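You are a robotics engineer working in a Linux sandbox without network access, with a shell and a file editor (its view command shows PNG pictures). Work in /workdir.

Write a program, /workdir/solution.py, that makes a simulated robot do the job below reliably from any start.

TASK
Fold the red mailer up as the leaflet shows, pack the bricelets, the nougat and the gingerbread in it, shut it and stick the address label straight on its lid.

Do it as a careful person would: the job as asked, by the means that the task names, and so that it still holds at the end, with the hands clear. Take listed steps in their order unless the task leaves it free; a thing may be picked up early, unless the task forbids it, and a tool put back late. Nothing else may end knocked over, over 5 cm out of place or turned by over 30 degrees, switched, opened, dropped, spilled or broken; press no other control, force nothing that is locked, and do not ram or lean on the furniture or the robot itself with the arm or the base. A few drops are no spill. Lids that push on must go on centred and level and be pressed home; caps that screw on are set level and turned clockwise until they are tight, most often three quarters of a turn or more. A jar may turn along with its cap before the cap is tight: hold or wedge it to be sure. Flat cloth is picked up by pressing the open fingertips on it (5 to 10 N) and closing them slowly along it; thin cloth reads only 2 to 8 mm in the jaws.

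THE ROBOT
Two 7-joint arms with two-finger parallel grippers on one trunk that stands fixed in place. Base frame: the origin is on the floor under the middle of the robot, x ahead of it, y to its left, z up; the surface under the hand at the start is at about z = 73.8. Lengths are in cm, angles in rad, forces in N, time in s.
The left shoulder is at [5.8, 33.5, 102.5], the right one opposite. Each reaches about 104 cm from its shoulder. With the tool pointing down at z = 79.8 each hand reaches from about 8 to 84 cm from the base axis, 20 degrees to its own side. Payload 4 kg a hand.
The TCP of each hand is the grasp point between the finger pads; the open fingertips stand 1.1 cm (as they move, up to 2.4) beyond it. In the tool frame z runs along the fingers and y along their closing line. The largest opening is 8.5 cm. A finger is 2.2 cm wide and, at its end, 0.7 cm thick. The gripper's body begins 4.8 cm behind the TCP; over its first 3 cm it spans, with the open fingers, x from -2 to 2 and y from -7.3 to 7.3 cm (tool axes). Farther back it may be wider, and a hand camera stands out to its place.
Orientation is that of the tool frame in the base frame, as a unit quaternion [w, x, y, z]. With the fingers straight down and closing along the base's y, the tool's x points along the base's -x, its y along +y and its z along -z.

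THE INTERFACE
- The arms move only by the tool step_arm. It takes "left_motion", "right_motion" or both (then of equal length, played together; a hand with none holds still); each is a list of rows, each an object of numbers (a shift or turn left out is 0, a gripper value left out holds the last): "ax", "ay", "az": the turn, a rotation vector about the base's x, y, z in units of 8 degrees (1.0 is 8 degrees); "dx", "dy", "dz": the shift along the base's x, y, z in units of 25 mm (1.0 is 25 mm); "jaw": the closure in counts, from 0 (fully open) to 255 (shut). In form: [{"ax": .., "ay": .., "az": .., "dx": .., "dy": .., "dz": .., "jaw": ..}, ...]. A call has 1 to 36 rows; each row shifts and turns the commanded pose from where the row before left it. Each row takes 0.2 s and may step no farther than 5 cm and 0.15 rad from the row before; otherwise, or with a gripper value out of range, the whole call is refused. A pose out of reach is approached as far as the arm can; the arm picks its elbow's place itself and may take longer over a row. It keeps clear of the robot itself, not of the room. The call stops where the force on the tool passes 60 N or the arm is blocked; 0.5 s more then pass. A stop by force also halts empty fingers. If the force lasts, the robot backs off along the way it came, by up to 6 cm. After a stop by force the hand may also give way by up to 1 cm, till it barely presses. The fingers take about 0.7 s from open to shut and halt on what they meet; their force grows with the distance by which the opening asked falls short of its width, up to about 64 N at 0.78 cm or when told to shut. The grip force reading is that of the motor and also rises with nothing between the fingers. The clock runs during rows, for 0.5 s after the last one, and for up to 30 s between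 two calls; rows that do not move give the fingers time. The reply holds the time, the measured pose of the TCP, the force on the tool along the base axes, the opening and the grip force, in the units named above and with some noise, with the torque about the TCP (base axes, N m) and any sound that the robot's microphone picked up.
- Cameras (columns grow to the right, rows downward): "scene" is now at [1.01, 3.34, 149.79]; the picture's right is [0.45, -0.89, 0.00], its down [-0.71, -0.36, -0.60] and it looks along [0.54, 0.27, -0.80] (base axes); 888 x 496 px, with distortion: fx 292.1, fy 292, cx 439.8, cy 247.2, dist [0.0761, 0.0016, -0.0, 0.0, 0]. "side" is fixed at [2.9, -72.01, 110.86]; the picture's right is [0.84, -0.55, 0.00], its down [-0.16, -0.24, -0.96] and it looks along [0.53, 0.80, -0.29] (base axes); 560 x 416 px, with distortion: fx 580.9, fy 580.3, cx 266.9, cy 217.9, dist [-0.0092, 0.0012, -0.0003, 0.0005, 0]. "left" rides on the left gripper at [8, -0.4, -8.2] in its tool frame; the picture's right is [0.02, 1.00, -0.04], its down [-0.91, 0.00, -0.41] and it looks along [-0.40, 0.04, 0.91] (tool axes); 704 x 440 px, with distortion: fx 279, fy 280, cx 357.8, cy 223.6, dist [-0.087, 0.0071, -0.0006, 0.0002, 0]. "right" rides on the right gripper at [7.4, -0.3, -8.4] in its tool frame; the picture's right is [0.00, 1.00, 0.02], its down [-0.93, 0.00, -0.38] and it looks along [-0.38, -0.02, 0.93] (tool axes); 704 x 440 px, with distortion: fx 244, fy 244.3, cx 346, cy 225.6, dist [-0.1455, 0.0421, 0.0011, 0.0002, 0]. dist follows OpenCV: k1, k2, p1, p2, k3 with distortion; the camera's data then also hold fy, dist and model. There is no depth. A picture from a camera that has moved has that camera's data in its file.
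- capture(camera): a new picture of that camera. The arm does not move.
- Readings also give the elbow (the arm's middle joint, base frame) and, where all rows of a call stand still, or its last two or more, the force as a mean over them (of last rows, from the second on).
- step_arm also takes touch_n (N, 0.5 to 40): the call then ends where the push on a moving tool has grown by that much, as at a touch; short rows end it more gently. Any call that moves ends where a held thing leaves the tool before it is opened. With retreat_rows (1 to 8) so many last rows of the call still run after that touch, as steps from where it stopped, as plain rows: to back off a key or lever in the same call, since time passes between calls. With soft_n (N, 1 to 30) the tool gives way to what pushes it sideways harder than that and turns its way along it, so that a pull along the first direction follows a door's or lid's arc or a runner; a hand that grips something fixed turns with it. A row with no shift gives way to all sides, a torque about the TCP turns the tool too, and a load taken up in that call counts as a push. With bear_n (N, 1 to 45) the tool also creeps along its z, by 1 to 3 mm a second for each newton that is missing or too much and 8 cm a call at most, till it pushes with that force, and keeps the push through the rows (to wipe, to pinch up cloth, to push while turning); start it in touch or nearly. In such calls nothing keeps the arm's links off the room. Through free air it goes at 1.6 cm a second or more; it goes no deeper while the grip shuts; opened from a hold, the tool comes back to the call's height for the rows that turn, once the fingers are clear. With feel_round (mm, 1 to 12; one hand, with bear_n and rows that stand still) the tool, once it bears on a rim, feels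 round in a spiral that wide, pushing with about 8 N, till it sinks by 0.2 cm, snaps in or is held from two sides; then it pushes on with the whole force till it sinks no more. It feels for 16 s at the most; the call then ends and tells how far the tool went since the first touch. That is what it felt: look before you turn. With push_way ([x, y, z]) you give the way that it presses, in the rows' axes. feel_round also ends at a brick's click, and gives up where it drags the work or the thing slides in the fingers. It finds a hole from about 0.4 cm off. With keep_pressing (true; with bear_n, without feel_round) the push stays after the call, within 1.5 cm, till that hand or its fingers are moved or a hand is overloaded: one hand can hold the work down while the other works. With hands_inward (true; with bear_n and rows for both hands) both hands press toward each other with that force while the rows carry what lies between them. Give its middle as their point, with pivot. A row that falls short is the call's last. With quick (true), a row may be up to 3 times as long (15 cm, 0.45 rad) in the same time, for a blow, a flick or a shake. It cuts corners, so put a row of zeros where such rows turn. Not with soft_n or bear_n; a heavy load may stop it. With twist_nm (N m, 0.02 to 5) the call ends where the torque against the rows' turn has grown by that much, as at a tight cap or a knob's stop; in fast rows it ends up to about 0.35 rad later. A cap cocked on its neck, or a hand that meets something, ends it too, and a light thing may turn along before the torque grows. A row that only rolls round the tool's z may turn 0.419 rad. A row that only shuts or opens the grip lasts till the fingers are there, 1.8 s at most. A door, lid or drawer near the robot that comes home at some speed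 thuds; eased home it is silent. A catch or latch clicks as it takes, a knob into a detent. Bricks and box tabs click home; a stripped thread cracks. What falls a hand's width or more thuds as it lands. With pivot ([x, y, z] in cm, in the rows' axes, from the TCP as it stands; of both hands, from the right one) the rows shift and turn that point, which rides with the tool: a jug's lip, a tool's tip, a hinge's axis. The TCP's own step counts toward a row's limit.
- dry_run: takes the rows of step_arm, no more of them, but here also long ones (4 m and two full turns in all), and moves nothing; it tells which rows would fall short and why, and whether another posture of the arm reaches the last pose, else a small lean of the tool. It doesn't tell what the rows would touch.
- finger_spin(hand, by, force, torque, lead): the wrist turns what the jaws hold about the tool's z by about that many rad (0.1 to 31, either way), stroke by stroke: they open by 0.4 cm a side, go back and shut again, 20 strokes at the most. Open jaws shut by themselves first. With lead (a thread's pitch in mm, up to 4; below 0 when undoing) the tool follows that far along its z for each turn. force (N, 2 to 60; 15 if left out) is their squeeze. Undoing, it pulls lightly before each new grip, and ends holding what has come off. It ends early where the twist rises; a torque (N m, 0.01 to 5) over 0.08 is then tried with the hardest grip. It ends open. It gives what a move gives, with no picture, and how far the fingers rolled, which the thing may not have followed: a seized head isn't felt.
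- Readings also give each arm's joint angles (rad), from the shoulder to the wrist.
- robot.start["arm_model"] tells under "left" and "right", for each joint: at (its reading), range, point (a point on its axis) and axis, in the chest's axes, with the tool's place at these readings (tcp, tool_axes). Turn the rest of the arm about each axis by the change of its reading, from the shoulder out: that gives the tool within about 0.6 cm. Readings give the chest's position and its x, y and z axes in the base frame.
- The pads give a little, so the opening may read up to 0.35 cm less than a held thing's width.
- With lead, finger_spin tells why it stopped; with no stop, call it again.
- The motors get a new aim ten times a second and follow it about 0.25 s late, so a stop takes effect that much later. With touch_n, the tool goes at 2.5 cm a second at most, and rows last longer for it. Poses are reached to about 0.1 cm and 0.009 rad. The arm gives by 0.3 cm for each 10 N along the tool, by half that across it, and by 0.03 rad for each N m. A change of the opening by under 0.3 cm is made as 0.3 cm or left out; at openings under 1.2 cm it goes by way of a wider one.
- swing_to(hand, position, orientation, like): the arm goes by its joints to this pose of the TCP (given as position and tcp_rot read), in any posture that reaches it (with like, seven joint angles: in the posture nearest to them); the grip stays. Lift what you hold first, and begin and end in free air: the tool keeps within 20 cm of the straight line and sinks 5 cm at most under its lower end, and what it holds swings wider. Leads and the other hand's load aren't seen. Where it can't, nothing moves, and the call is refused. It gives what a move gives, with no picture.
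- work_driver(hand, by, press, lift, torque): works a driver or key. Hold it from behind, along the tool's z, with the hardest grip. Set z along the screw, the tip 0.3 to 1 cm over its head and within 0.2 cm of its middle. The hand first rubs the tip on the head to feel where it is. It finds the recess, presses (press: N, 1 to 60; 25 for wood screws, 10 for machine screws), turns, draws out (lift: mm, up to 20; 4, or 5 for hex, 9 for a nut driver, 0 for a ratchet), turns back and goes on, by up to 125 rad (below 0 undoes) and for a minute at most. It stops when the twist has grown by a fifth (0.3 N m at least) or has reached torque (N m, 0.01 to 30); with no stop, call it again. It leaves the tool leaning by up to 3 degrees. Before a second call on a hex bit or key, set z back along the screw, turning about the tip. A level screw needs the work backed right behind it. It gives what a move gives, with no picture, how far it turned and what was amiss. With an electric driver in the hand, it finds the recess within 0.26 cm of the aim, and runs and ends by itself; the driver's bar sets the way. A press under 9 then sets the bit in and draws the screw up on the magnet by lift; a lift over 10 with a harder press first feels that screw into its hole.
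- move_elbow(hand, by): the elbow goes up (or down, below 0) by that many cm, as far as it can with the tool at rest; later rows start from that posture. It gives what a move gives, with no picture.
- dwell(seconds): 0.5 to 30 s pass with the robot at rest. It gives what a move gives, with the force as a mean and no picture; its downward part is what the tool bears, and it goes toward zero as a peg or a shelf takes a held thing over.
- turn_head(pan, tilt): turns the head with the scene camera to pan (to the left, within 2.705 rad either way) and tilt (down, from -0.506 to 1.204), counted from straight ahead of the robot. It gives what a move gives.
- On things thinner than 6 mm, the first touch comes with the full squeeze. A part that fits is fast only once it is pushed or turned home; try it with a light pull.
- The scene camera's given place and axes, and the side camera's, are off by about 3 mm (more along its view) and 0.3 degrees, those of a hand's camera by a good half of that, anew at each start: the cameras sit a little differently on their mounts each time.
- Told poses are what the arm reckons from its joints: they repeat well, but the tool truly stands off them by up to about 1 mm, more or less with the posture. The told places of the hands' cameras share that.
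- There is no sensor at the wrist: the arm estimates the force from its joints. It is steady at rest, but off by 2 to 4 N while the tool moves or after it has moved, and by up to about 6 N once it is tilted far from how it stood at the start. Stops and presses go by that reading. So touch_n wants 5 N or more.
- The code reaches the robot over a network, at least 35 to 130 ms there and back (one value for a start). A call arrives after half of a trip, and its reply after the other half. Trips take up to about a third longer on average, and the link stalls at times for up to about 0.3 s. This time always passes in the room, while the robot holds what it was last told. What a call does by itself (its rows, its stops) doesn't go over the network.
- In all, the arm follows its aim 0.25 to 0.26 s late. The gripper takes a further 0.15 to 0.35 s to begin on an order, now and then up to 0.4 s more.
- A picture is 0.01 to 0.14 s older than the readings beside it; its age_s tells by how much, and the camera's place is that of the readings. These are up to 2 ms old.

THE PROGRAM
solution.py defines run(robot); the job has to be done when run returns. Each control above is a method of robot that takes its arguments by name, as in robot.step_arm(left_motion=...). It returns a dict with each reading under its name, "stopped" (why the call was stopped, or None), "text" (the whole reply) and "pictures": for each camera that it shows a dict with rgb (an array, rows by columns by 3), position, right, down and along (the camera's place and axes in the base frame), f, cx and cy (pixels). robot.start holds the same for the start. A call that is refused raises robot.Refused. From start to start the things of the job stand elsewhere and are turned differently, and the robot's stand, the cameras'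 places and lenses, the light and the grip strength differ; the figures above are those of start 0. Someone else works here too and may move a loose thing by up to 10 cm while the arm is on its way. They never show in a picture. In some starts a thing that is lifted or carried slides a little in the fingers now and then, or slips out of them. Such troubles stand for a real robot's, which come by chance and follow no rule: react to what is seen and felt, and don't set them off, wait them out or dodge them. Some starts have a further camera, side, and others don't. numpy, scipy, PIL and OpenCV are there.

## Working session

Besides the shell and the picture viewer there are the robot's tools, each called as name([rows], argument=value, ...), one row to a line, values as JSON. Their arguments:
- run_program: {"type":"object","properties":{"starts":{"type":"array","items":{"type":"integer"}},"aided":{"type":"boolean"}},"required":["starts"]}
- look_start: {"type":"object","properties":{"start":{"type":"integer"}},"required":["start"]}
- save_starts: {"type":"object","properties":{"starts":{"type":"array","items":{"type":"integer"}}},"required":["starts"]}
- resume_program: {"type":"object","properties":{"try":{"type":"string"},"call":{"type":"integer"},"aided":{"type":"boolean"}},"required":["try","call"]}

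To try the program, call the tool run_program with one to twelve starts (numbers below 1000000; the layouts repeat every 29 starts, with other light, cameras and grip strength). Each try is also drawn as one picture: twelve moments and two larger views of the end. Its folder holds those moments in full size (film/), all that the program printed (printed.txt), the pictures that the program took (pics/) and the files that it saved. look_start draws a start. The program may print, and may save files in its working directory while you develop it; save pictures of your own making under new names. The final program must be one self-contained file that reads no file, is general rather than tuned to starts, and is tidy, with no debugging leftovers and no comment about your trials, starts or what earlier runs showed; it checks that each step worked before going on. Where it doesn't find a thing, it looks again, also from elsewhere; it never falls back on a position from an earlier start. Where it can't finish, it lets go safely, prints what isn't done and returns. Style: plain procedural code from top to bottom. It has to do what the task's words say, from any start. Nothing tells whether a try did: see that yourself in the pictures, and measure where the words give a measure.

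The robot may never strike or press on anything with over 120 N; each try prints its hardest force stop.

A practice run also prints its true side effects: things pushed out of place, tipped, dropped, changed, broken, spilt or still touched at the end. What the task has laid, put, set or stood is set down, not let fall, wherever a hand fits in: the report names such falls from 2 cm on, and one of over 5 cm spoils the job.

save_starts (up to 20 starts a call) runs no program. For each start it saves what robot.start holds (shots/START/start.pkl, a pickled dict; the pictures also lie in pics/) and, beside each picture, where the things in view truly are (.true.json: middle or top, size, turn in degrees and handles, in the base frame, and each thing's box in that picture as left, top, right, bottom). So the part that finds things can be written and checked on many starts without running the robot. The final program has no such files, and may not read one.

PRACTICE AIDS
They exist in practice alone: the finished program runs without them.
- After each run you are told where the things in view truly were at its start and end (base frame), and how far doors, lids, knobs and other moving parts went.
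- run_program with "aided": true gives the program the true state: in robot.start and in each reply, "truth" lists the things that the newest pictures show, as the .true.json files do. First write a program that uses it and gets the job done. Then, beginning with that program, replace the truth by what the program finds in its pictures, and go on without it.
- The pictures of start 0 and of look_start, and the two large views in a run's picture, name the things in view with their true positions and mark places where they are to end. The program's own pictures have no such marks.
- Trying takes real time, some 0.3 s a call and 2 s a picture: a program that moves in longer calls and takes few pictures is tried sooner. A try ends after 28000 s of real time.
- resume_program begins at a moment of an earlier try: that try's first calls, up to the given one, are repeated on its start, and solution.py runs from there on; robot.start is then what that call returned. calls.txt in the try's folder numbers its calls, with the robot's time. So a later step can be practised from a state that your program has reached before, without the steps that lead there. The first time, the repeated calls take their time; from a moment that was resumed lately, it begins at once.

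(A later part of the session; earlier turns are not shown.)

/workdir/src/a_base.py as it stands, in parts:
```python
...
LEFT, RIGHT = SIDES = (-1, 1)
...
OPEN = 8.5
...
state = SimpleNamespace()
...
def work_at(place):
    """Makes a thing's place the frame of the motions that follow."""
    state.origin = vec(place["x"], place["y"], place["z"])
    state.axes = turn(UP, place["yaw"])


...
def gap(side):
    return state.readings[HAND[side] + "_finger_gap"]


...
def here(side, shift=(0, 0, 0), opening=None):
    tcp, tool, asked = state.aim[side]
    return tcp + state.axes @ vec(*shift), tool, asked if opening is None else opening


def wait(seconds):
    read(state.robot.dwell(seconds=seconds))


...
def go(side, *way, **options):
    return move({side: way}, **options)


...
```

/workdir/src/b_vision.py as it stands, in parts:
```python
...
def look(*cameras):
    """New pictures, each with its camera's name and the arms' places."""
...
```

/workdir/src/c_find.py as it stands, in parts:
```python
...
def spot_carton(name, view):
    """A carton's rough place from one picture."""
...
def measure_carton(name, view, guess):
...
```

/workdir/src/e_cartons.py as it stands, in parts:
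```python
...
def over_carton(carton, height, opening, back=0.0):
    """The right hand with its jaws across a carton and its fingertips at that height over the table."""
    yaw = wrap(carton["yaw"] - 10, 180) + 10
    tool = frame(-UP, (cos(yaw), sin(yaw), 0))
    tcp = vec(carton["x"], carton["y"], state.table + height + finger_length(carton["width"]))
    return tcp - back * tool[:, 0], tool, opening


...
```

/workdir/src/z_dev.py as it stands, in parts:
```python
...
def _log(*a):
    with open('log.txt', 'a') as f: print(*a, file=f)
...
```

```bash
cd /workdir && ls runs | tail -8 && W=200 dev/lg 041 0 7 | head -150
```

```text
037_start2
038_start2
039_start2
040_start2
041_start0
041_start10
041_start11
041_start2
STEP 7 pack ('bricelets',) call 216 t 422.3  
#217 pick:772 R(41.6 -20.4 12.2) g8.51/0.1 F(1 -1 0) | (-0.1 0.4 0.2) 0 lbe=90 lfe=90 liw=97 low=90 lwt=82 rfe=90
=bricelets x=40.30 y=-37.82 z=75.35 length=12.4 width=4.15 yaw=0.1 fit=1.00 | err (-0.2 0.1 0.7) 0.1 [12.5, 5.2, 1.7] t0
#219 pick:782 R(41.7 -14.2 3.3) g5.80/0.1 F(-1 -1 1) | (-0.1 0.4 0.2) 0 lbe=90 lfe=90 liw=97 low=90 lwt=82 rfe=90
=bricelets x=40.35 y=-37.84 z=75.35 length=12.4 width=4.06 yaw=-0.1 fit=1.00 | err (-0.2 0.1 0.7) -0.1 [12.5, 5.2, 1.7] t0
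#221 pick:785 R(41.7 -14.1 0.7) g5.80/0.0 F(0 1 1) | (-0.1 0.4 0.2) 0 lbe=90 lfe=90 liw=97 low=90 lwt=82 rfe=90
#222 pick:787 R(41.7 -14.1 0.4) g4.12/1.4 F(0 1 1) | (-0.1 0.4 0.2) 0 lbe=90 lfe=90 liw=97 low=90 lwt=82 rfe=90
#223 pick:787 R(41.7 -14.1 0.4) g4.03/5.4 F(0 1 2) | (-0.1 0.4 0.2) 0 lbe=90 lfe=90 liw=97 low=90 lwt=82 rfe=90
#224 pick:790 R(41.7 -14.1 3.0) g4.03/5.2 F(1 1 -1) | (-0.1 0.4 0.2) 0 lbe=90 lfe=90 liw=97 low=90 lwt=82 rfe=90
=box x=54.28 y=3.92 yaw=-89.8 back=88.2 lid=-1.7 tuck=3.0 fit=0.98 | (-0.1 0.4 0.2) 0 lbe=90 lfe=90 liw=97 low=90 lwt=82 rfe=90
#226 pack:817 R(20.1 -1.9 10.0) g4.03/5.2 F(0 -1 0) | (-0.1 0.4 0.2) 0 bw=88 fw=84 rbe=90 rfe=90 riw=99 row=90 rwt=81
#227 pack:819 R(0.1 -0.2 7.1) g4.03/5.5 F(1 0 -1) | (-0.1 0.4 0.2) 0 bw=88 fw=84 liw=97 low=90 lwt=82 rfe=90 riw=99 row=90 rwt=81
#228 pack:821 R(-0.0 0.1 1.4) g4.03/5.3 F(1 1 0) | (-0.1 0.4 0.2) 0 bw=88 fw=84 lfe=90 liw=97 low=90 rbe=90 rfe=90 riw=99 row=90 rwt=81
#229 pack:822 R(-0.0 0.2 1.6) g4.81/0.0 F(2 2 1) | (-0.1 0.4 0.2) 0 bw=88 fw=84 lfe=90 liw=97 low=90 rbe=90 rfe=90 riw=99 row=90 rwt=81
#230 pack:823 R(0.0 -2.0 12.0) g4.81/0.1 F(1 -1 2) | (-0.1 0.4 0.2) 0 bw=88 fw=84 lfe=90 liw=97 lwt=82 rfe=90 riw=99 rwt=81
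#231 pack:824 R(25.9 -2.0 12.0) g4.81/0.2 F(1 -1 1) | (-0.1 0.4 0.2) 0 fw=84 rbe=90 rfe=90 riw=99 row=90 rwt=81
STEP 8 pack ('nougat',) call 231 t 452.7  
#232 pick:772 R(33.1 -14.7 12.0) g8.51/0.2 F(0 1 0) | (-0.1 0.4 0.2) 0 lwt=82 rbe=90 rfe=90 riw=99 row=90 rwt=81
=nougat x=46.14 y=-29.45 z=75.35 length=10.9 width=3.81 yaw=0.1 fit=1.00 | err (-0.2 0.0 0.7) 0.1 [11.0, 3.8, 1.6] t0
#234 pick:782 R(33.3 -8.2 3.3) g5.44/0.1 F(1 1 1) | (-0.1 0.4 0.2) 0 lwt=82 rbe=90 rfe=90 riw=99 row=90 rwt=81
=nougat x=46.30 y=-29.46 z=75.35 length=10.9 width=3.74 yaw=0.1 fit=1.00 | err (-0.0 0.0 0.7) 0.1 [11.0, 3.8, 1.6] t0
#236 pick:785 R(33.3 -8.2 0.7) g5.44/0.1 F(0 0 0) | (-0.1 0.4 0.2) 0 lwt=82 rbe=90 rfe=90 riw=99 row=90 rwt=81
#237 pick:787 R(33.3 -8.2 0.4) g3.76/0.8 F(0 0 3) | (-0.1 0.4 0.2) 0 lwt=82 rbe=90 rfe=90 riw=99 row=90 rwt=81
#238 pick:787 R(33.3 -8.2 0.4) g3.47/6.7 F(0 1 2) | (-0.1 0.4 0.2) 0 lwt=82 rbe=90 rfe=90 riw=99 row=90 rwt=81
!STOP stopped in row 2 (right hand): the held thing left the tool; the commanded pose is now the measured 
#239 pick:790 R(33.4 -8.3 2.9) g3.47/5.0 F(2 -1 0) | (-0.1 0.4 0.2) 0 lwt=82 rbe=90 rfe=90 riw=99 row=90 rwt=81
=box x=54.27 y=3.91 yaw=-89.8 back=88.2 lid=-1.8 tuck=3.2 fit=0.98 | (-0.1 0.4 0.2) 0 lwt=82 rbe=90 rfe=90 riw=99 row=90 rwt=81
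#241 pack:817 R(20.0 -2.0 10.0) g3.47/5.0 F(2 1 0) | (-0.1 0.4 0.2) 0 bw=88 fw=84 rbe=90 rfe=90 riw=99 row=90 rwt=81
#242 pack:819 R(-0.0 -0.3 7.1) g3.47/4.9 F(2 0 0) | (-0.1 0.4 0.2) 0 bw=88 fw=84 liw=97 low=90 lwt=82 rfe=90 riw=99 row=90 rwt=81
#243 pack:821 R(0.0 0.3 2.8) g3.47/5.0 F(1 0 2) | (-0.1 0.4 0.2) 0 bw=88 fw=84 liw=97 low=90 lwt=82 rbe=90 rfe=90 riw=99 row=90 rwt=81
#244 pack:822 R(0.0 0.2 2.8) g4.48/0.0 F(0 1 2) | (-0.1 0.4 0.2) 0 bw=88 fw=84 liw=97 low=90 lwt=82 rbe=90 rfe=90 riw=99 row=90 rwt=81
#245 pack:823 R(-0.1 -2.0 12.0) g4.48/0.0 F(2 1 1) | (-0.1 0.4 0.2) 0 bw=88 fw=84 lfe=90 liw=97 lwt=82 rfe=90 riw=99 rwt=81
#246 pack:824 R(26.1 -2.0 12.1) g4.48/0.0 F(1 1 1) | (-0.1 0.4 0.2) 0 fw=84 rbe=90 rfe=90 riw=99 row=90 rwt=81
STEP 9 pack ('gingerbread',) call 246 t 479.5  
#247 pick:772 R(33.4 4.5 11.8) g8.51/0.0 F(1 1 1) | (-0.1 0.4 0.2) 0 lwt=82 rbe=90 rfe=90 riw=99 row=90 rwt=81
=gingerbread x=62.95 y=-24.86 z=75.35 length=9.4 width=5.08 yaw=56.1 fit=1.00 | err (-0.1 0.0 0.7) 0.1 [9.5, 5.2, 1.6] t0
#249 pick:782 R(28.8 8.6 3.4) g6.71/0.0 F(1 0 0) | (-0.1 0.4 0.2) 0 bw=88 rbe=90 rfe=90 riw=99 row=90 rwt=81
=gingerbread x=63.07 y=-24.70 z=75.35 length=9.4 width=4.96 yaw=56.0 fit=1.00 | err (-0.0 0.2 0.7) 0.0 [9.5, 5.2, 1.6] t0
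#251 pick:785 R(28.9 8.6 0.8) g6.71/0.1 F(0 1 0) | (-0.1 0.4 0.2) 0 bw=88 lwt=82 rbe=90 rfe=90 riw=99 row=90 rwt=81
#252 pick:787 R(28.8 8.5 0.4) g5.04/0.8 F(2 1 -1) | (-0.1 0.4 0.2) 0 bw=88 lwt=82 rbe=90 rfe=90 riw=99 row=90 rwt=81
#253 pick:787 R(28.8 8.6 0.4) g4.91/1.1 F(2 1 0) | (-0.1 0.4 0.2) 0 bw=88 lwt=82 rbe=90 rfe=90 riw=99 row=90 rwt=81
!STOP stopped in row 2 (right hand): the held thing left the tool; the commanded pose is now the measured 
#254 pick:787 R(28.8 8.6 0.4) g4.84/3.2 F(2 1 0) | (-0.1 0.4 0.2) 0 bw=88 lwt=82 rbe=90 rfe=90 riw=99 row=90 rwt=81
!TEXT heard: crack
#255 pick:790 R(28.9 8.6 2.9) g4.81/3.0 F(0 2 1) | (-0.1 0.4 0.2) 0 bw=88 rbe=90 rfe=90 riw=99 row=90 rwt=81
=box x=54.27 y=3.92 yaw=-89.8 back=88.1 lid=-1.5 tuck=3.0 fit=0.98 | (-0.1 0.4 0.2) 0 bw=88 rbe=90 rfe=90 riw=99 row=90 rwt=81
#257 pack:817 R(20.0 -2.0 10.0) g4.81/2.8 F(0 1 0) | (-0.1 0.4 0.2) 0 bw=88 fw=84 rbe=90 rfe=90 riw=99 row=90 rwt=81
#258 pack:819 R(-0.1 -0.3 7.0) g4.81/3.1 F(-1 -1 1) | (-0.1 0.4 0.2) 0 bw=88 fw=84 lfe=90 liw=97 low=90 lwt=82 riw=99 row=90 rwt=81
#259 pack:821 R(-0.0 0.2 4.3) g4.81/3.1 F(1 2 0) | (-0.1 0.4 0.2) 0 bw=88 fw=84 liw=97 low=90 lwt=82 rfe=90 riw=99 row=90 rwt=81
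#260 pack:822 R(-0.0 0.2 4.5) g5.69/0.0 F(1 2 0) | (-0.1 0.4 0.2) 0 bw=88 fw=84 liw=97 low=90 lwt=82 rfe=90 riw=99 row=90 rwt=81
#261 pack:823 R(0.0 -2.1 12.0) g5.69/0.0 F(-1 0 0) | (-0.1 0.4 0.2) 0 bw=88 fw=84 lfe=90 liw=97 lwt=82 rfe=90 riw=99 rwt=81
#262 pack:824 R(26.0 -1.9 12.1) g5.69/0.1 F(0 2 0) | (-0.1 0.4 0.2) 0 fw=84 rbe=90 rfe=90 riw=99 row=90 rwt=81
STEP 10 fold_wings () call 262 t 503.5  
#263 fold_wing:1149 L(-20.0 -0.1 26.0) g5.04/0.0 F(-1 0 1) R(22.0 2.1 18.0) g0.00/50.5 F(0 0 0) | (-0.1 0.4 0.2) 0 lwt=82 rbe=90 rfe=90 riw=99 row=90 rwt=81
=box x=54.37 y=3.93 yaw=-89.2 back=87.1 lid=0.3 tuck=1.7 wing1=2.3 fit=0.89 | (-0.1 0.3 0.2) -1 lwt=82 rbe=90 rfe=90 riw=99 row=90 rwt=81
#266 fold_wing:1152 L(-3.5 7.1 22.3) g5.04/0.1 F(-2 0 0) | (-0.1 0.3 0.2) -1 bw=88 lbe=90 lwt=82 rbe=90 row=90 rwt=81
#267 fold_wing:1153 L(-3.5 7.1 22.2) g0.20/56.5 F(-1 0 1) | (-0.1 0.3 0.2) 0 bw=88 lbe=90 lwt=82 rbe=90 row=90 rwt=81 tf=3
#268 fold_wing:1154 L(-3.5 7.1 22.2) g0.20/56.9 F(-1 0 1) R(22.0 1.7 17.9) g0.00/50.2 F(0 1 0) | (-0.1 0.3 0.2) 0 bw=88 lbe=90 lwt=82 rbe=90 row=90 rwt=81 tf=3
#269 fold_wing:1161 R(4.1 4.8 13.9) g0.00/49.7 F(-1 1 1) | (-0.1 0.3 0.2) 0 bw=87 rbe=90 rfe=90 riw=99 rlw=169 row=90 rwt=81 tf=3
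#270 fold_wing:1162 L(-3.6 7.1 22.2) g0.20/57.3 F(-3 0 2) R(4.2 4.9 13.8) g0.00/49.6 F(-1 0 0) | (-0.1 0.3 0.2) 0 bw=87 rbe=90 rfe=90 riw=99 rlw=170 row=90 rwt=81 tf=3
#271 fold_wing:1163 R(20.1 -0.0 17.1) g0.00/50.9 F(0 3 0) | (-0.1 0.3 0.2) 0 lwt=82 rbe=90 rfe=90 riw=99 rlw=98 row=90 rwt=81 tf=2
=box x=54.42 y=3.94 yaw=-88.7 back=85.3 lid=2.3 tuck=3.3 wing1=95.2 fit=0.89 | (-0.1 0.3 0.2) 0 lwt=82 rbe=90 rfe=90 riw=99 rlw=98 row=90 rwt=81 tf=2
#274 fold_wings:1173 L(-3.5 7.1 22.2) g4.00/0.0 F(-2 0 0) | (0.0 0.3 0.2) 0 lwt=82 rbe=90 rfe=90 riw=99 rlw=98 row=90 rwt=81
#275 fold_wings:1174 L(-21.9 2.0 26.0) g0.00/50.9 F(1 1 1) | (0.0 0.3 0.2) 0 lwt=82 rbe=90 rfe=90 riw=99 rlw=98 row=90 rwt=81
#276 fold_wing:1149 L(-22.0 2.1 17.9) g0.00/51.3 F(-1 2 1) R(19.9 0.1 26.0) g5.00/0.1 F(1 1 0) | (0.0 0.3 0.2) 0 lbe=90 lfe=90 liw=97 low=90 lwt=82 rlw=98 rwt=81
=box x=54.45 y=3.97 yaw=-88.8 back=84.2 lid=3.7 tuck=1.9 wing-1=2.1 fit=0.87 | (0.1 0.2 0.2) 0 lbe=90 lfe=90 liw=97 low=90 lwt=82 rlw=98 rwt=81
#279 fold_wing:1152 R(3.4 7.0 22.3) g5.00/0.0 F(1 1 1) | (0.1 0.2 0.2) 0 bw=87 lbe=90 low=90 lwt=82 rbe=90 rlw=98 rwt=81
#280 fold_wing:1153 R(3.5 7.1 22.3) g0.20/57.2 F(-1 2 0) | (0.1 0.2 0.2) 0 bw=87 lbe=90 liw=97 low=90 lwt=82 rlw=98 rwt=81 tf=3
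#281 fold_wing:1154 L(-21.9 2.0 18.0) g0.00/51.1 F(-1 1 1) R(3.5 7.1 22.3) g0.20/56.8 F(-1 2 1) | (0.1 0.2 0.2) 0 bw=87 lbe=90 liw=97 low=90 lwt=82 rlw=98 rwt=81 tf=3
#282 fold_wing:1161 L(-4.1 4.9 13.8) g0.00/51.6 F(0 1 1) | (0.1 0.2 0.2) 0 bw=86 lbe=90 lfe=90 liw=97 llw=168 low=90 lwt=82 rlw=98 tf=3
#283 fold_wing:1162 L(-4.1 4.9 13.8) g0.00/51.6 F(0 1 1) R(3.5 7.2 22.3) g0.20/57.0 F(1 2 1) | (0.1 0.2 0.2) 0 bw=86 lbe=90 lfe=90 liw=97 llw=168 low=90 lwt=82 rlw=98 tf=3
#284 fold_wing:1163 L(-20.0 -0.0 17.0) g0.00/51.6 F(0 3 0) | (0.1 0.2 0.2) 0 lbe=90 lfe=90 liw=97 llw=97 low=90 lwt=82 rlw=98 rwt=81 tf=3
=box x=54.41 y=3.93 yaw=-89.0 back=82.7 lid=5.1 tuck=3.9 wing-1=98.5 fit=0.87 | (0.0 0.3 0.2) 0 lbe=90 lfe=90 liw=97 llw=97 low=90 lwt=82 rlw=98 rwt=81 tf=3
STEP 11 fold_tuck () call 286 t 552.6  
#287 fold_tuck:1187 L(-9.1 -3.6 5.3) g3.01/0.1 F(-1 1 2) | (0.0 0.3 0.2) 0 fw=84 lbe=90 lfe=90 liw=97 llw=97 low=90 lwt=82 rlw=98 tf=3
#288 fold_tuck:1188 L(-9.1 -3.6 5.4) g0.68/63.4 F(-1 1 2) | (0.0 0.3 0.2) 0 fw=84 lbe=90 lfe=90 liw=97 llw=97 low=90 lwt=83 rlw=98 tf=3
#289 fold_tuck:1189 R(3.4 7.0 19.0) g0.20/57.5 F(1 1 5) | (0.0 0.3 0.2) 0 fw=84 lbe=90 lfe=90 liw=98 llw=96 low=90 lwt=83 lid=-12 rlw=98 tf=94
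#290 fold_tuck:1190 L(-9.1 -3.6 5.4) g0.68/63.7 F(-2 1 1) R(3.4 7.0 19.0) g0.20/57.4 F(0 1 4) | (0.0 0.3 0.2) 0 fw=84 lbe=90 lfe=90 liw=98 llw=96 low=90 lwt=83 lid=-12 rlw=98 tf=94
#291 fold_tuck:1191 R(3.5 4.6 21.0) g0.20/56.9 F(-4 0 3) | (0.1 0.2 0.2) 0 fw=84 lbe=90 lfe=90 liw=98 llw=96 low=90 lwt=82 lid=3 rlw=98 tf=54
#292 fold_tuck:1192 R(3.6 4.7 20.9) g4.00/0.1 F(-2 0 0) | (-0.1 0.4 0.2) 0 fw=84 lbe=90 lfe=90 liw=98 llw=96 low=90 lwt=82 rlw=98 tf=53
#293 fold_tuck:1193 R(5.4 0.5 24.4) g4.00/0.1 F(-1 1 1) | (0.0 0.4 0.2) 0 bw=84 fw=84 lbe=90 lfe=90 liw=98 llw=96 low=90 lwt=82 rlw=98 tf=53
#294 fold_tuck:1194 L(-9.1 -3.5 5.3) g3.01/0.0 F(-1 1 2) | (0.0 0.4 0.2) 0 bw=84 fw=84 lbe=90 lfe=90 liw=97 llw=96 low=90 lwt=82 rlw=98 tf=53
#295 fold_tuck:1195 L(-22.1 -3.0 12.0) g3.01/0.1 F(0 -1 1) | (0.0 0.4 0.2) 0 lbe=90 lfe=90 liw=97 llw=96 low=90 lwt=82 rlw=98 rwt=81 tf=53
#296 fold_tuck:1196 R(23.4 2.5 24.4) g4.00/0.1 F(-1 1 0) | (0.0 0.4 0.2) 0 fw=84 lbe=90 lfe=90 liw=97 llw=96 low=90 lwt=82 rlw=98 rwt=81
#297 fold_tuck:1197 L(-23.7 0.3 12.0) g7.60/0.1 F(-2 0 1) R(23.9 1.0 14.5) g7.79/0.1 F(1 -1 0) | (0.0 0.4 0.2) 0 lbe=90 lfe=90 liw=97 llw=96 low=90 lwt=82 rlw=98 row=90 rwt=81
!TEXT right hand out of reach, approached as far as the arm can: row 31 (row 31: joint 7 at its end (1 is at the shoulder); short by 0.3 cm and 0.105 rad)  
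<run_path>.Trouble: a pose is out of reach
!TEXT right hand out of reach, approached as far as the arm can: row 1 (row 1: joint 7 at its end (1 is at the shoulder); short by 1.2 cm and 0.0 rad)  
```

```bash
cd /workdir && W=200 dev/lg 041 0 0 | sed -n '1,60p'; cat runs/041_start0/printed.txt | head -30; ls runs/041_start0
```

```text
STEP 0 survey () call 0 t 0.0  
#1 survey:665 L(48.9 23.7 102.6) g8.51/0.0 F(0 0 0) R(50.2 -20.5 103.0) g8.51/0.0 F(0 0 0) | (41.3 10.6 73.9) -86 
#2 survey:668 R(50.0 -30.0 104.6) g8.51/0.2 F(-1 1 1) | (41.3 10.6 73.9) -86 
#3 survey:668 L(50.0 30.0 104.7) g8.51/0.0 F(-1 -1 -1) | (41.3 10.6 73.9) -86 
#5 calibrate:642 L(-14.0 -2.9 26.9) g8.51/0.1 F(-2 0 1) R(14.0 -3.0 27.0) g8.51/0.1 F(0 0 0) | (0.0 -5.3 -0.8) 4 
#8 calibrate:642 L(-12.2 -0.0 17.2) g8.51/0.0 F(0 0 2) R(12.1 -0.1 17.3) g8.51/0.2 F(-2 1 1) | (0.0 -5.3 -0.8) 4 
#9 calibrate:642 L(-12.1 -0.0 17.0) g8.51/0.1 F(0 -1 2) R(12.0 -0.1 16.9) g8.51/0.1 F(2 1 1) | (0.0 -5.3 -0.8) 4 
#12 calibrate:642 L(-13.0 6.0 24.0) g8.51/0.0 F(-1 -1 0) R(13.1 5.9 24.0) g8.51/0.1 F(0 1 1) | (0.0 -5.3 -0.8) 4 
#15 calibrate:646 L(-2.1 0.1 12.0) g8.51/0.1 F(-3 -1 1) R(40.8 5.9 30.0) g8.51/0.0 F(0 0 1) | (-0.3 -0.3 -0.8) 0 
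#16 calibrate:647 L(-2.0 0.0 3.0) g8.51/0.0 F(-1 0 1) | (-0.3 -0.3 -0.8) 0 
#17 calibrate:648 L(-2.0 0.1 -0.7) g8.51/0.5 F(0 -1 2) | (-0.3 -0.3 -0.8) 0 
!STOP stopped in row 22 (left hand): the force on the tool changed by as much as was asked; the commanded 
#18 calibrate:650 L(-19.2 9.6 30.0) g8.51/0.1 F(1 1 1) | (-0.3 -0.3 -0.8) 0 
=box x=41.64 y=10.30 yaw=-86.4 fit=0.99 | (-0.3 -0.3 -0.8) 0 
=cal x=41.21 y=10.70 z=73.75 yaw=-86.5 fit=0.99 [41.3, 10.6, 73.9]
=edge x=25.59 y=9.74 z=73.75 yaw=-86.5 fit=0.88
=label x=47.29 y=40.18 z=81.25 yaw=-64.5 length=10.0 width=7.48 fit=1.00 | err (0.1 0.0 -0.1) -0.5 [10.0, 9.1, 0.0] t0
=bricelets x=34.31 y=-21.90 z=75.35 length=12.4 width=5.36 yaw=107.1 fit=1.00 | err (-0.4 0.2 0.7) 0.1 [12.5, 5.2, 1.7] t0
=nougat x=46.12 y=-25.51 z=75.35 length=10.7 width=4.32 yaw=55.7 fit=0.98 | err (-0.7 0.4 0.7) -0.3 [11.0, 3.8, 1.6] t0
=gingerbread x=57.02 y=-20.89 z=75.35 length=9.5 width=5.91 yaw=56.3 fit=1.00 | err (-0.8 0.3 0.7) 0.3 [9.5, 5.2, 1.6] t0
STEP 1 make_room () call 25 t 39.9  
=places x=34.49 y=3.52 z=73.75 yaw=-86.5 x=52.72 y=4.63 z=73.75 yaw=-90.0
#26 pick:772 R(25.8 -10.5 10.9) g8.51/0.0 F(3 0 0) | (-0.3 -0.3 -0.8) 0 
=bricelets x=34.52 y=-22.01 z=75.35 length=12.4 width=5.13 yaw=107.0 fit=1.00 | err (-0.2 0.1 0.7) -0.0 [12.5, 5.2, 1.7] t0
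#28 pick:782 R(31.8 -9.1 2.4) g6.80/0.0 F(-1 0 0) | (-0.3 -0.3 -0.8) 0 
=bricelets x=34.53 y=-22.00 z=75.35 length=12.4 width=5.10 yaw=106.8 fit=1.00 | err (-0.2 0.1 0.7) -0.2 [12.5, 5.2, 1.7] t0
#30 pick:785 R(31.8 -9.1 -0.1) g6.80/0.0 F(1 0 1) | (-0.3 -0.3 -0.8) 0 
#31 pick:787 R(31.8 -9.1 -0.5) g4.48/26.1 F(1 0 6) | (-0.3 -0.3 -0.8) 0 
!TEXT heard: crack
#32 pick:790 R(31.8 -9.0 1.8) g5.04/0.0 F(0 -1 0) | (-0.3 -0.3 -0.8) 0 
!STOP stopped in row 2 (right hand): the held thing left the tool; the commanded pose is now the measured 
#33 pick:793 R(31.8 -9.0 2.2) g6.77/0.0 F(0 -1 0) | (-0.3 -0.3 -0.8) 0 
#34 pick:794 R(31.8 -9.0 11.3) g6.77/0.2 F(0 0 1) | (-0.3 -0.3 -0.8) 0 
#35 pick:772 R(26.0 -10.6 11.0) g8.51/0.0 F(-1 0 0) | (-0.3 -0.3 -0.8) 0 
=bricelets x=34.49 y=-22.02 z=75.35 length=12.4 width=4.32 yaw=106.2 fit=1.00 | err (-0.2 0.1 0.7) 0.2 [12.5, 5.2, 1.7] t0
#37 pick:782 R(31.8 -9.2 2.3) g5.92/0.1 F(0 2 -1) | (-0.3 -0.3 -0.8) 0 
=bricelets x=34.50 y=-22.02 z=75.35 length=12.4 width=4.19 yaw=106.2 fit=1.00 | err (-0.2 0.1 0.7) 0.2 [12.5, 5.2, 1.7] t0
#39 pick:785 R(31.8 -9.2 -0.2) g5.92/0.0 F(-1 0 1) | (-0.3 -0.3 -0.8) 0 
#40 pick:787 R(31.8 -9.2 -0.5) g4.28/1.2 F(-1 0 1) | (-0.3 -0.3 -0.8) 0 
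#41 pick:787 R(31.8 -9.2 -0.5) g4.03/7.5 F(0 0 1) | (-0.3 -0.3 -0.8) 0 
#42 pick:790 R(31.8 -9.1 2.0) g4.03/7.2 F(2 2 0) | (-0.3 -0.3 -0.8) 0 
#43 set_aside:801 R(48.1 -4.3 2.0) g4.03/7.5 F(0 1 -1) | (-0.3 -0.3 -0.8) 0 
#44 set_aside:803 R(48.0 -4.4 -0.5) g4.03/7.7 F(1 1 1) | (-0.3 -0.3 -0.8) 0 
#45 set_aside:804 R(48.0 -4.4 -0.2) g5.92/0.1 F(1 1 1) | (-0.3 -0.3 -0.8) 0 
#46 set_aside:805 R(40.8 5.9 29.9) g8.32/0.0 F(1 0 1) | (-0.3 -0.3 -0.8) 0 
=bricelets x=40.02 y=-37.66 z=75.35 length=12.9 width=4.39 yaw=-0.1 fit=0.96 | err (-0.5 0.2 0.7) -0.1 [12.5, 5.2, 1.7] t0
#48 pick:772 R(40.9 -1.4 11.1) g8.32/0.0 F(0 0 1) | (-0.3 -0.3 -0.8) 0 
=nougat x=46.59 y=-25.91 z=75.35 length=10.9 width=3.84 yaw=55.8 fit=1.00 | err (-0.2 -0.0 0.7) -0.2 [11.0, 3.8, 1.6] t0
#50 pick:782 R(36.5 2.7 2.3) g5.47/0.1 F(2 1 0) | (-0.3 -0.3 -0.8) 0 
=nougat x=46.91 y=-26.14 z=75.35 length=10.9 width=3.81 yaw=55.0 | err (-1.0 -6.3 0.7) -1.0 [11.0, 3.8, 1.6] t0
#52 pick:793 R(36.5 2.7 2.4) g5.47/0.1 F(2 2 0) | (-0.3 -0.3 -0.8) 0 
#53 pick:794 R(36.4 2.6 11.4) g5.47/0.1 F(1 1 0) | (-0.3 -0.3 -0.8) 0 
#54 pick:772 R(41.2 -1.1 11.3) g8.51/0.1 F(1 1 0) | (-0.3 -0.3 -0.8) 0 
=nougat x=47.86 y=-19.65 z=75.35 length=11.4 width=3.84 yaw=55.7 fit=1.00 | err (-0.0 0.1 0.7) -0.3 [11.0, 3.8, 1.6] t0
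#56 pick:772 R(35.1 0.7 11.2) g8.51/0.1 F(1 -1 1) | (-0.3 -0.3 -0.8) 0 
=nougat x=47.72 y=-19.83 z=75.35 length=10.9 width=3.84 yaw=55.7 fit=1.00 | err (-0.2 -0.0 0.7) -0.3 [11.0, 3.8, 1.6] t0
#58 pick:782 R(30.4 4.1 2.3) g5.47/0.1 F(-1 0 1) | (-0.3 -0.3 -0.8) 0 
=nougat x=47.80 y=-19.72 z=75.35 length=11.0 width=3.77 yaw=55.7 fit=1.00 | err (-0.1 0.1 0.7) -0.3 [11.0, 3.8, 1.6] t0
#60 pick:785 R(30.5 4.2 -0.3) g5.47/0.0 F(0 1 1) | (-0.3 -0.3 -0.8) 0 
#61 pick:787 R(30.5 4.2 -0.5) g3.80/0.4 F(0 1 1) | (-0.3 -0.3 -0.8) 0 
The right hand could not be lifted clear: a pose is out of reach
Stopped: a pose is out of reach. Not done: fold the tuck, shut the lid, take the label, stick the label on.
calls.txt
film
film.png
joints.txt
log.txt
pics
printed.txt
solution.py
spheres.pkl
state0.pkl
state1.pkl
state10.pkl
state11.pkl
state2.pkl
state3.pkl
state4.pkl
state5.pkl
state6.pkl
state7.pkl
state8.pkl
state9.pkl
```

```bash
cd /workdir && sed -n '29,33p' runs/041_start0/calls.txt | cut -c1-400; for d in runs/03[6-9]* runs/04*; do echo "== $d"; grep -E "pick|crack|^=(bri|nou|gin)" $d/log.txt | awk '/^=/{w=$1" "$6" "$(NF-2); next} /crack/{print "   CRACK"; next} {match($0,/g[0-9.]+\/[0-9.]+/); g=substr($0,RSTART,RLENGTH); split(g,a,"/"); if (a[2]>0.3) {if(w!=lw){printf "\n%s: ",w; lw=w}; printf "%s %s; ", $1, g}}'; echo; done
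```

```text
29 51.0 s capture
30 52.7 s step_arm
31 54.1 s step_arm
32 55.1 s step_arm
33 56.6 s step_arm
== runs/036_start0

=nougat width=3.77 3.8,: #33 g3.60/5; #34 g3.20/7;    CRACK
#35 g2.95/8; #36 g2.95/8; 
=bricelets width=5.08 5.2,: #48 g5.17/2; #49 g4.84/5; #50 g4.55/6;    CRACK
#51 g4.28/7; #52 g3.92/8; #53 g3.92/8; 
=gingerbread width=5.12 5.2,: #64 g5.56/1; #66 g4.97/7; #67 g4.72/8;    CRACK
#68 g4.72/8; 
== runs/036_start10

== runs/036_start11

== runs/036_start2

=nougat width=3.77 3.9,: #32 g3.84/1; #33 g3.68/18; #34 g3.68/18; 
=bricelets width=5.16 5.2,: #46 g5.52/2; #47 g5.20/4; #48 g5.04/20; #49 g5.04/19; 
== runs/037_start0

=bricelets width=5.14 5.2,: #39 g5.11/3.2; #40 g5.11/3.3; 
=nougat width=3.77 3.8,: #52 g3.67/1.8; #53 g3.60/4.1; #54 g3.60/3.8; 
=gingerbread width=5.12 5.2,: #65 g5.20/2.7; #66 g5.17/3.6; #67 g5.17/3.9; 
== runs/037_start10

== runs/037_start11

== runs/037_start2

=bricelets width=5.18 5.2,: #31 g5.15/7.3; #32 g5.15/6.3; 
=nougat width=3.78 3.9,: #43 g3.81/5.1; #44 g3.81/4.9; 
== runs/038_start2

== runs/039_start2

== runs/040_start2

== runs/041_start0

=bricelets width=5.10 5.2,: #31 g4.48/26.1;    CRACK

=bricelets width=4.19 5.2,: #40 g4.28/1.2; #41 g4.03/7.5; #42 g4.03/7.2; 
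=nougat width=3.77 3.8,: #61 g3.80/0.4; #62 g3.67/3.1; #63 g3.67/3.0; 
=gingerbread width=5.12 5.2,: #74 g5.20/1.1; #75 g5.11/1.2; #76 g5.00/3.4; #77 g5.00/2.8; 
=bricelets width=4.06 5.2,: #222 g4.12/1.4; #223 g4.03/5.4; #224 g4.03/5.2; 
=nougat width=3.74 3.8,: #237 g3.76/0.8; #238 g3.47/6.7; #239 g3.47/5.0; 
=gingerbread width=4.96 5.2,: #252 g5.04/0.8; #253 g4.91/1.1; #254 g4.84/3.2;    CRACK
#255 g4.81/3.0; 
== runs/041_start10

== runs/041_start11

=nougat width=3.71 3.9,: #31 g3.84/5.6; #32 g3.84/5.9; 
== runs/041_start2

=bricelets width=5.17 5.2,: #31 g5.15/7.4; #32 g5.15/6.4; 
=nougat width=3.80 3.9,: #40 g5.44/0.9; 
=nougat width=3.74 3.9,: #42 g5.44/0.5; #43 g3.81/5.6; #44 g3.81/5.1; 
```

```bash
cd /workdir && for r in 036_start0 037_start0; do sed -n '/^def pick/,/^def set_aside/p' runs/$r/solution.py | sed -n '14,32p'; done; grep -E "^#(2[89]|3[0-6]|4[5-9]|5[0-3]|6[2-8]) " runs/036_start0/log.txt | cut -c1-90; grep -B3 -A8 -E "g[3-5]\.[0-9]+/[1-9]" runs/028*/log.txt | head -5
```

```text
        opening = min(seen["width"] + 1.6, OPEN)
        go(RIGHT, over_carton(seen, 3, opening))
        again = measure_carton(name, look(RIGHT)[0], seen)
        if again["fit"] > 0.4 and np.hypot(again["x"] - seen["x"], again["y"] - seen["y"]) < 0.7:
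            if not go(RIGHT, over_carton(seen, 0.4, opening), touch_n=10):
                for opening in seen["width"] + 0.3 - 0.32 * np.arange(6):
                    go(RIGHT, here(RIGHT, opening=opening))
                    if state.readings["right_grip_force"] > 7:
                        break
                go(RIGHT, over_carton(seen, 3, opening), step=1.5)
                if holding():
                    return seen
        go(RIGHT, here(RIGHT, opening=min(seen["width"] + 1.6, OPEN)))
        go(RIGHT, here(RIGHT, (0, 0, 9)))
    raise Trouble(f"the {name} could not be picked up")


def set_aside(name, spot):
        opening = min(seen["width"] + 1.6, OPEN)
        go(RIGHT, over_carton(seen, 3, opening))
        again = measure_carton(name, look(RIGHT)[0], seen)
        if again["fit"] > 0.4 and np.hypot(again["x"] - seen["x"], again["y"] - seen["y"]) < 0.7:
            if not go(RIGHT, over_carton(seen, 0.4, opening), touch_n=10):
                for opening in seen["width"] - vec(0.1, 0.2, 0.3):
                    go(RIGHT, here(RIGHT, opening=opening + 0.45), here(RIGHT, opening=opening))
                    if state.readings["right_grip_force"] > 3:
                        break
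                go(RIGHT, over_carton(seen, 3, opening), step=1.5)
                if holding():
                    return seen
        go(RIGHT, here(RIGHT, opening=min(seen["width"] + 1.6, OPEN)))
        go(RIGHT, here(RIGHT, (0, 0, 9)))
    raise Trouble(f"the {name} could not be picked up")


def set_aside(name, spot):
#28 pick:735 R(36.7 2.2 3.3) g5.47/0 F(1 -0 1) | (-0.2 -0.8 0.1) 0 t0 
#30 pick:738 R(36.7 2.2 0.7) g5.47/0 F(2 -1 2) | (-0.2 -0.8 0.1) 0 t0 
#31 pick:740 R(36.7 2.2 0.5) g4.19/0 F(1 -1 2) | (-0.2 -0.8 0.1) 0 t0 
#32 pick:740 R(36.7 2.2 0.4) g3.80/0 F(-1 -2 3) | (-0.2 -0.8 0.1) 0 t0 
#33 pick:740 R(36.7 2.2 0.4) g3.60/5 F(-0 -1 2) | (-0.2 -0.8 0.1) 0 t0 
#34 pick:740 R(36.7 2.2 0.4) g3.20/7 F(-0 -1 3) | (-0.2 -0.8 0.1) 0 t0 
#35 pick:740 R(36.7 2.2 0.4) g2.95/8 F(-0 -1 3) | (-0.2 -0.8 0.1) 0 t0 
#36 pick:743 R(36.8 2.2 3.1) g2.95/8 F(0 0 0) | (-0.2 -0.8 0.1) 0 t0 
#46 pick:738 R(32.1 -9.4 0.8) g6.71/0 F(-0 1 2) | (-0.2 -0.8 0.1) 0 t0 
#47 pick:740 R(32.1 -9.4 0.5) g5.40/0 F(1 0 1) | (-0.2 -0.8 0.1) 0 t0 
#48 pick:740 R(32.1 -9.5 0.5) g5.17/2 F(0 -0 1) | (-0.2 -0.8 0.1) 0 t0 
#49 pick:740 R(32.1 -9.4 0.5) g4.84/5 F(0 0 2) | (-0.2 -0.8 0.1) 0 t0 
#50 pick:740 R(32.1 -9.4 0.5) g4.55/6 F(1 -0 4) | (-0.2 -0.8 0.1) 0 t0 
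#51 pick:740 R(32.1 -9.4 0.4) g4.28/7 F(1 0 5) | (-0.2 -0.8 0.1) 0 t0 
#52 pick:740 R(32.1 -9.4 0.4) g3.92/8 F(0 -0 4) | (-0.2 -0.8 0.1) 0 t0 
#53 pick:743 R(32.1 -9.5 2.9) g3.92/8 F(1 2 0) | (-0.2 -0.8 0.1) 0 t0 
#63 pick:738 R(32.7 13.8 0.9) g6.84/0 F(1 1 1) | (-0.2 -0.8 0.1) 0 t0 
#64 pick:740 R(32.7 13.8 0.7) g5.56/1 F(1 1 1) | (-0.2 -0.8 0.1) 0 t0 
#65 pick:740 R(32.7 13.8 0.6) g5.24/0 F(0 2 1) | (-0.2 -0.8 0.1) 0 t0 
#66 pick:740 R(32.7 13.9 0.6) g4.97/7 F(0 2 2) | (-0.2 -0.8 0.1) 0 t0 
#67 pick:740 R(32.6 13.9 0.6) g4.72/8 F(1 2 3) | (-0.2 -0.8 0.1) 0 t0 
#68 pick:743 R(32.7 13.8 3.1) g4.72/8 F(-0 1 -2) | (-0.2 -0.8 0.1) 0 t0 
```

```bash
cd /workdir && cat > src/x_exp.py <<'EOF'
def make_room():
    work_at(state.box)
    def g(): return f"{gap(RIGHT):.2f}/{state.readings['right_grip_force']:.1f}" + ('CRACK' if 'crack' in state.readings['text'] else '')
    for name, style in (("bricelets", "A"), ("gingerbread", "B"), ("nougat", "C")):
        for _ in range(4):
            go(RIGHT, over_carton(state.cartons[name], 11, OPEN, 6))
            seen = state.cartons[name] = spot_carton(name, look(RIGHT)[0])
            W = seen["width"]
            go(RIGHT, over_carton(seen, 3, W + 1.6))
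            again = measure_carton(name, look(RIGHT)[0], seen)
            if again["fit"] > 0.4 and np.hypot(again["x"] - seen["x"], again["y"] - seen["y"]) < 0.7:
                break
        go(RIGHT, over_carton(seen, 0.4, W + 1.6))
        for d in (0.1, 0.17, 0.24, 0.31, 0.38):
            out = []
            for k in range(6):
                if style == "A":
                    go(RIGHT, here(RIGHT, opening=W - d))
                elif style == "B":
                    go(RIGHT, here(RIGHT, opening=W - d + 0.33)); out.append('[' + g() + ']')
                    go(RIGHT, here(RIGHT, opening=W - d))
                else:
                    go(RIGHT, here(RIGHT, opening=W - d + 0.45), here(RIGHT, opening=W - d))
                out.append(g())
                if k == 5:
                    wait(5); out.append('wait ' + g())
                go(RIGHT, here(RIGHT, opening=W + 1.2))
            _log('EXP', name, style, f'{W:.2f} asked {W-d:.2f}:', *out)
        go(RIGHT, here(RIGHT, (0, 0, 9)))
EOF
dev/mk 041_start0 1 1
```

```text
resume 041_start0 call 25
```

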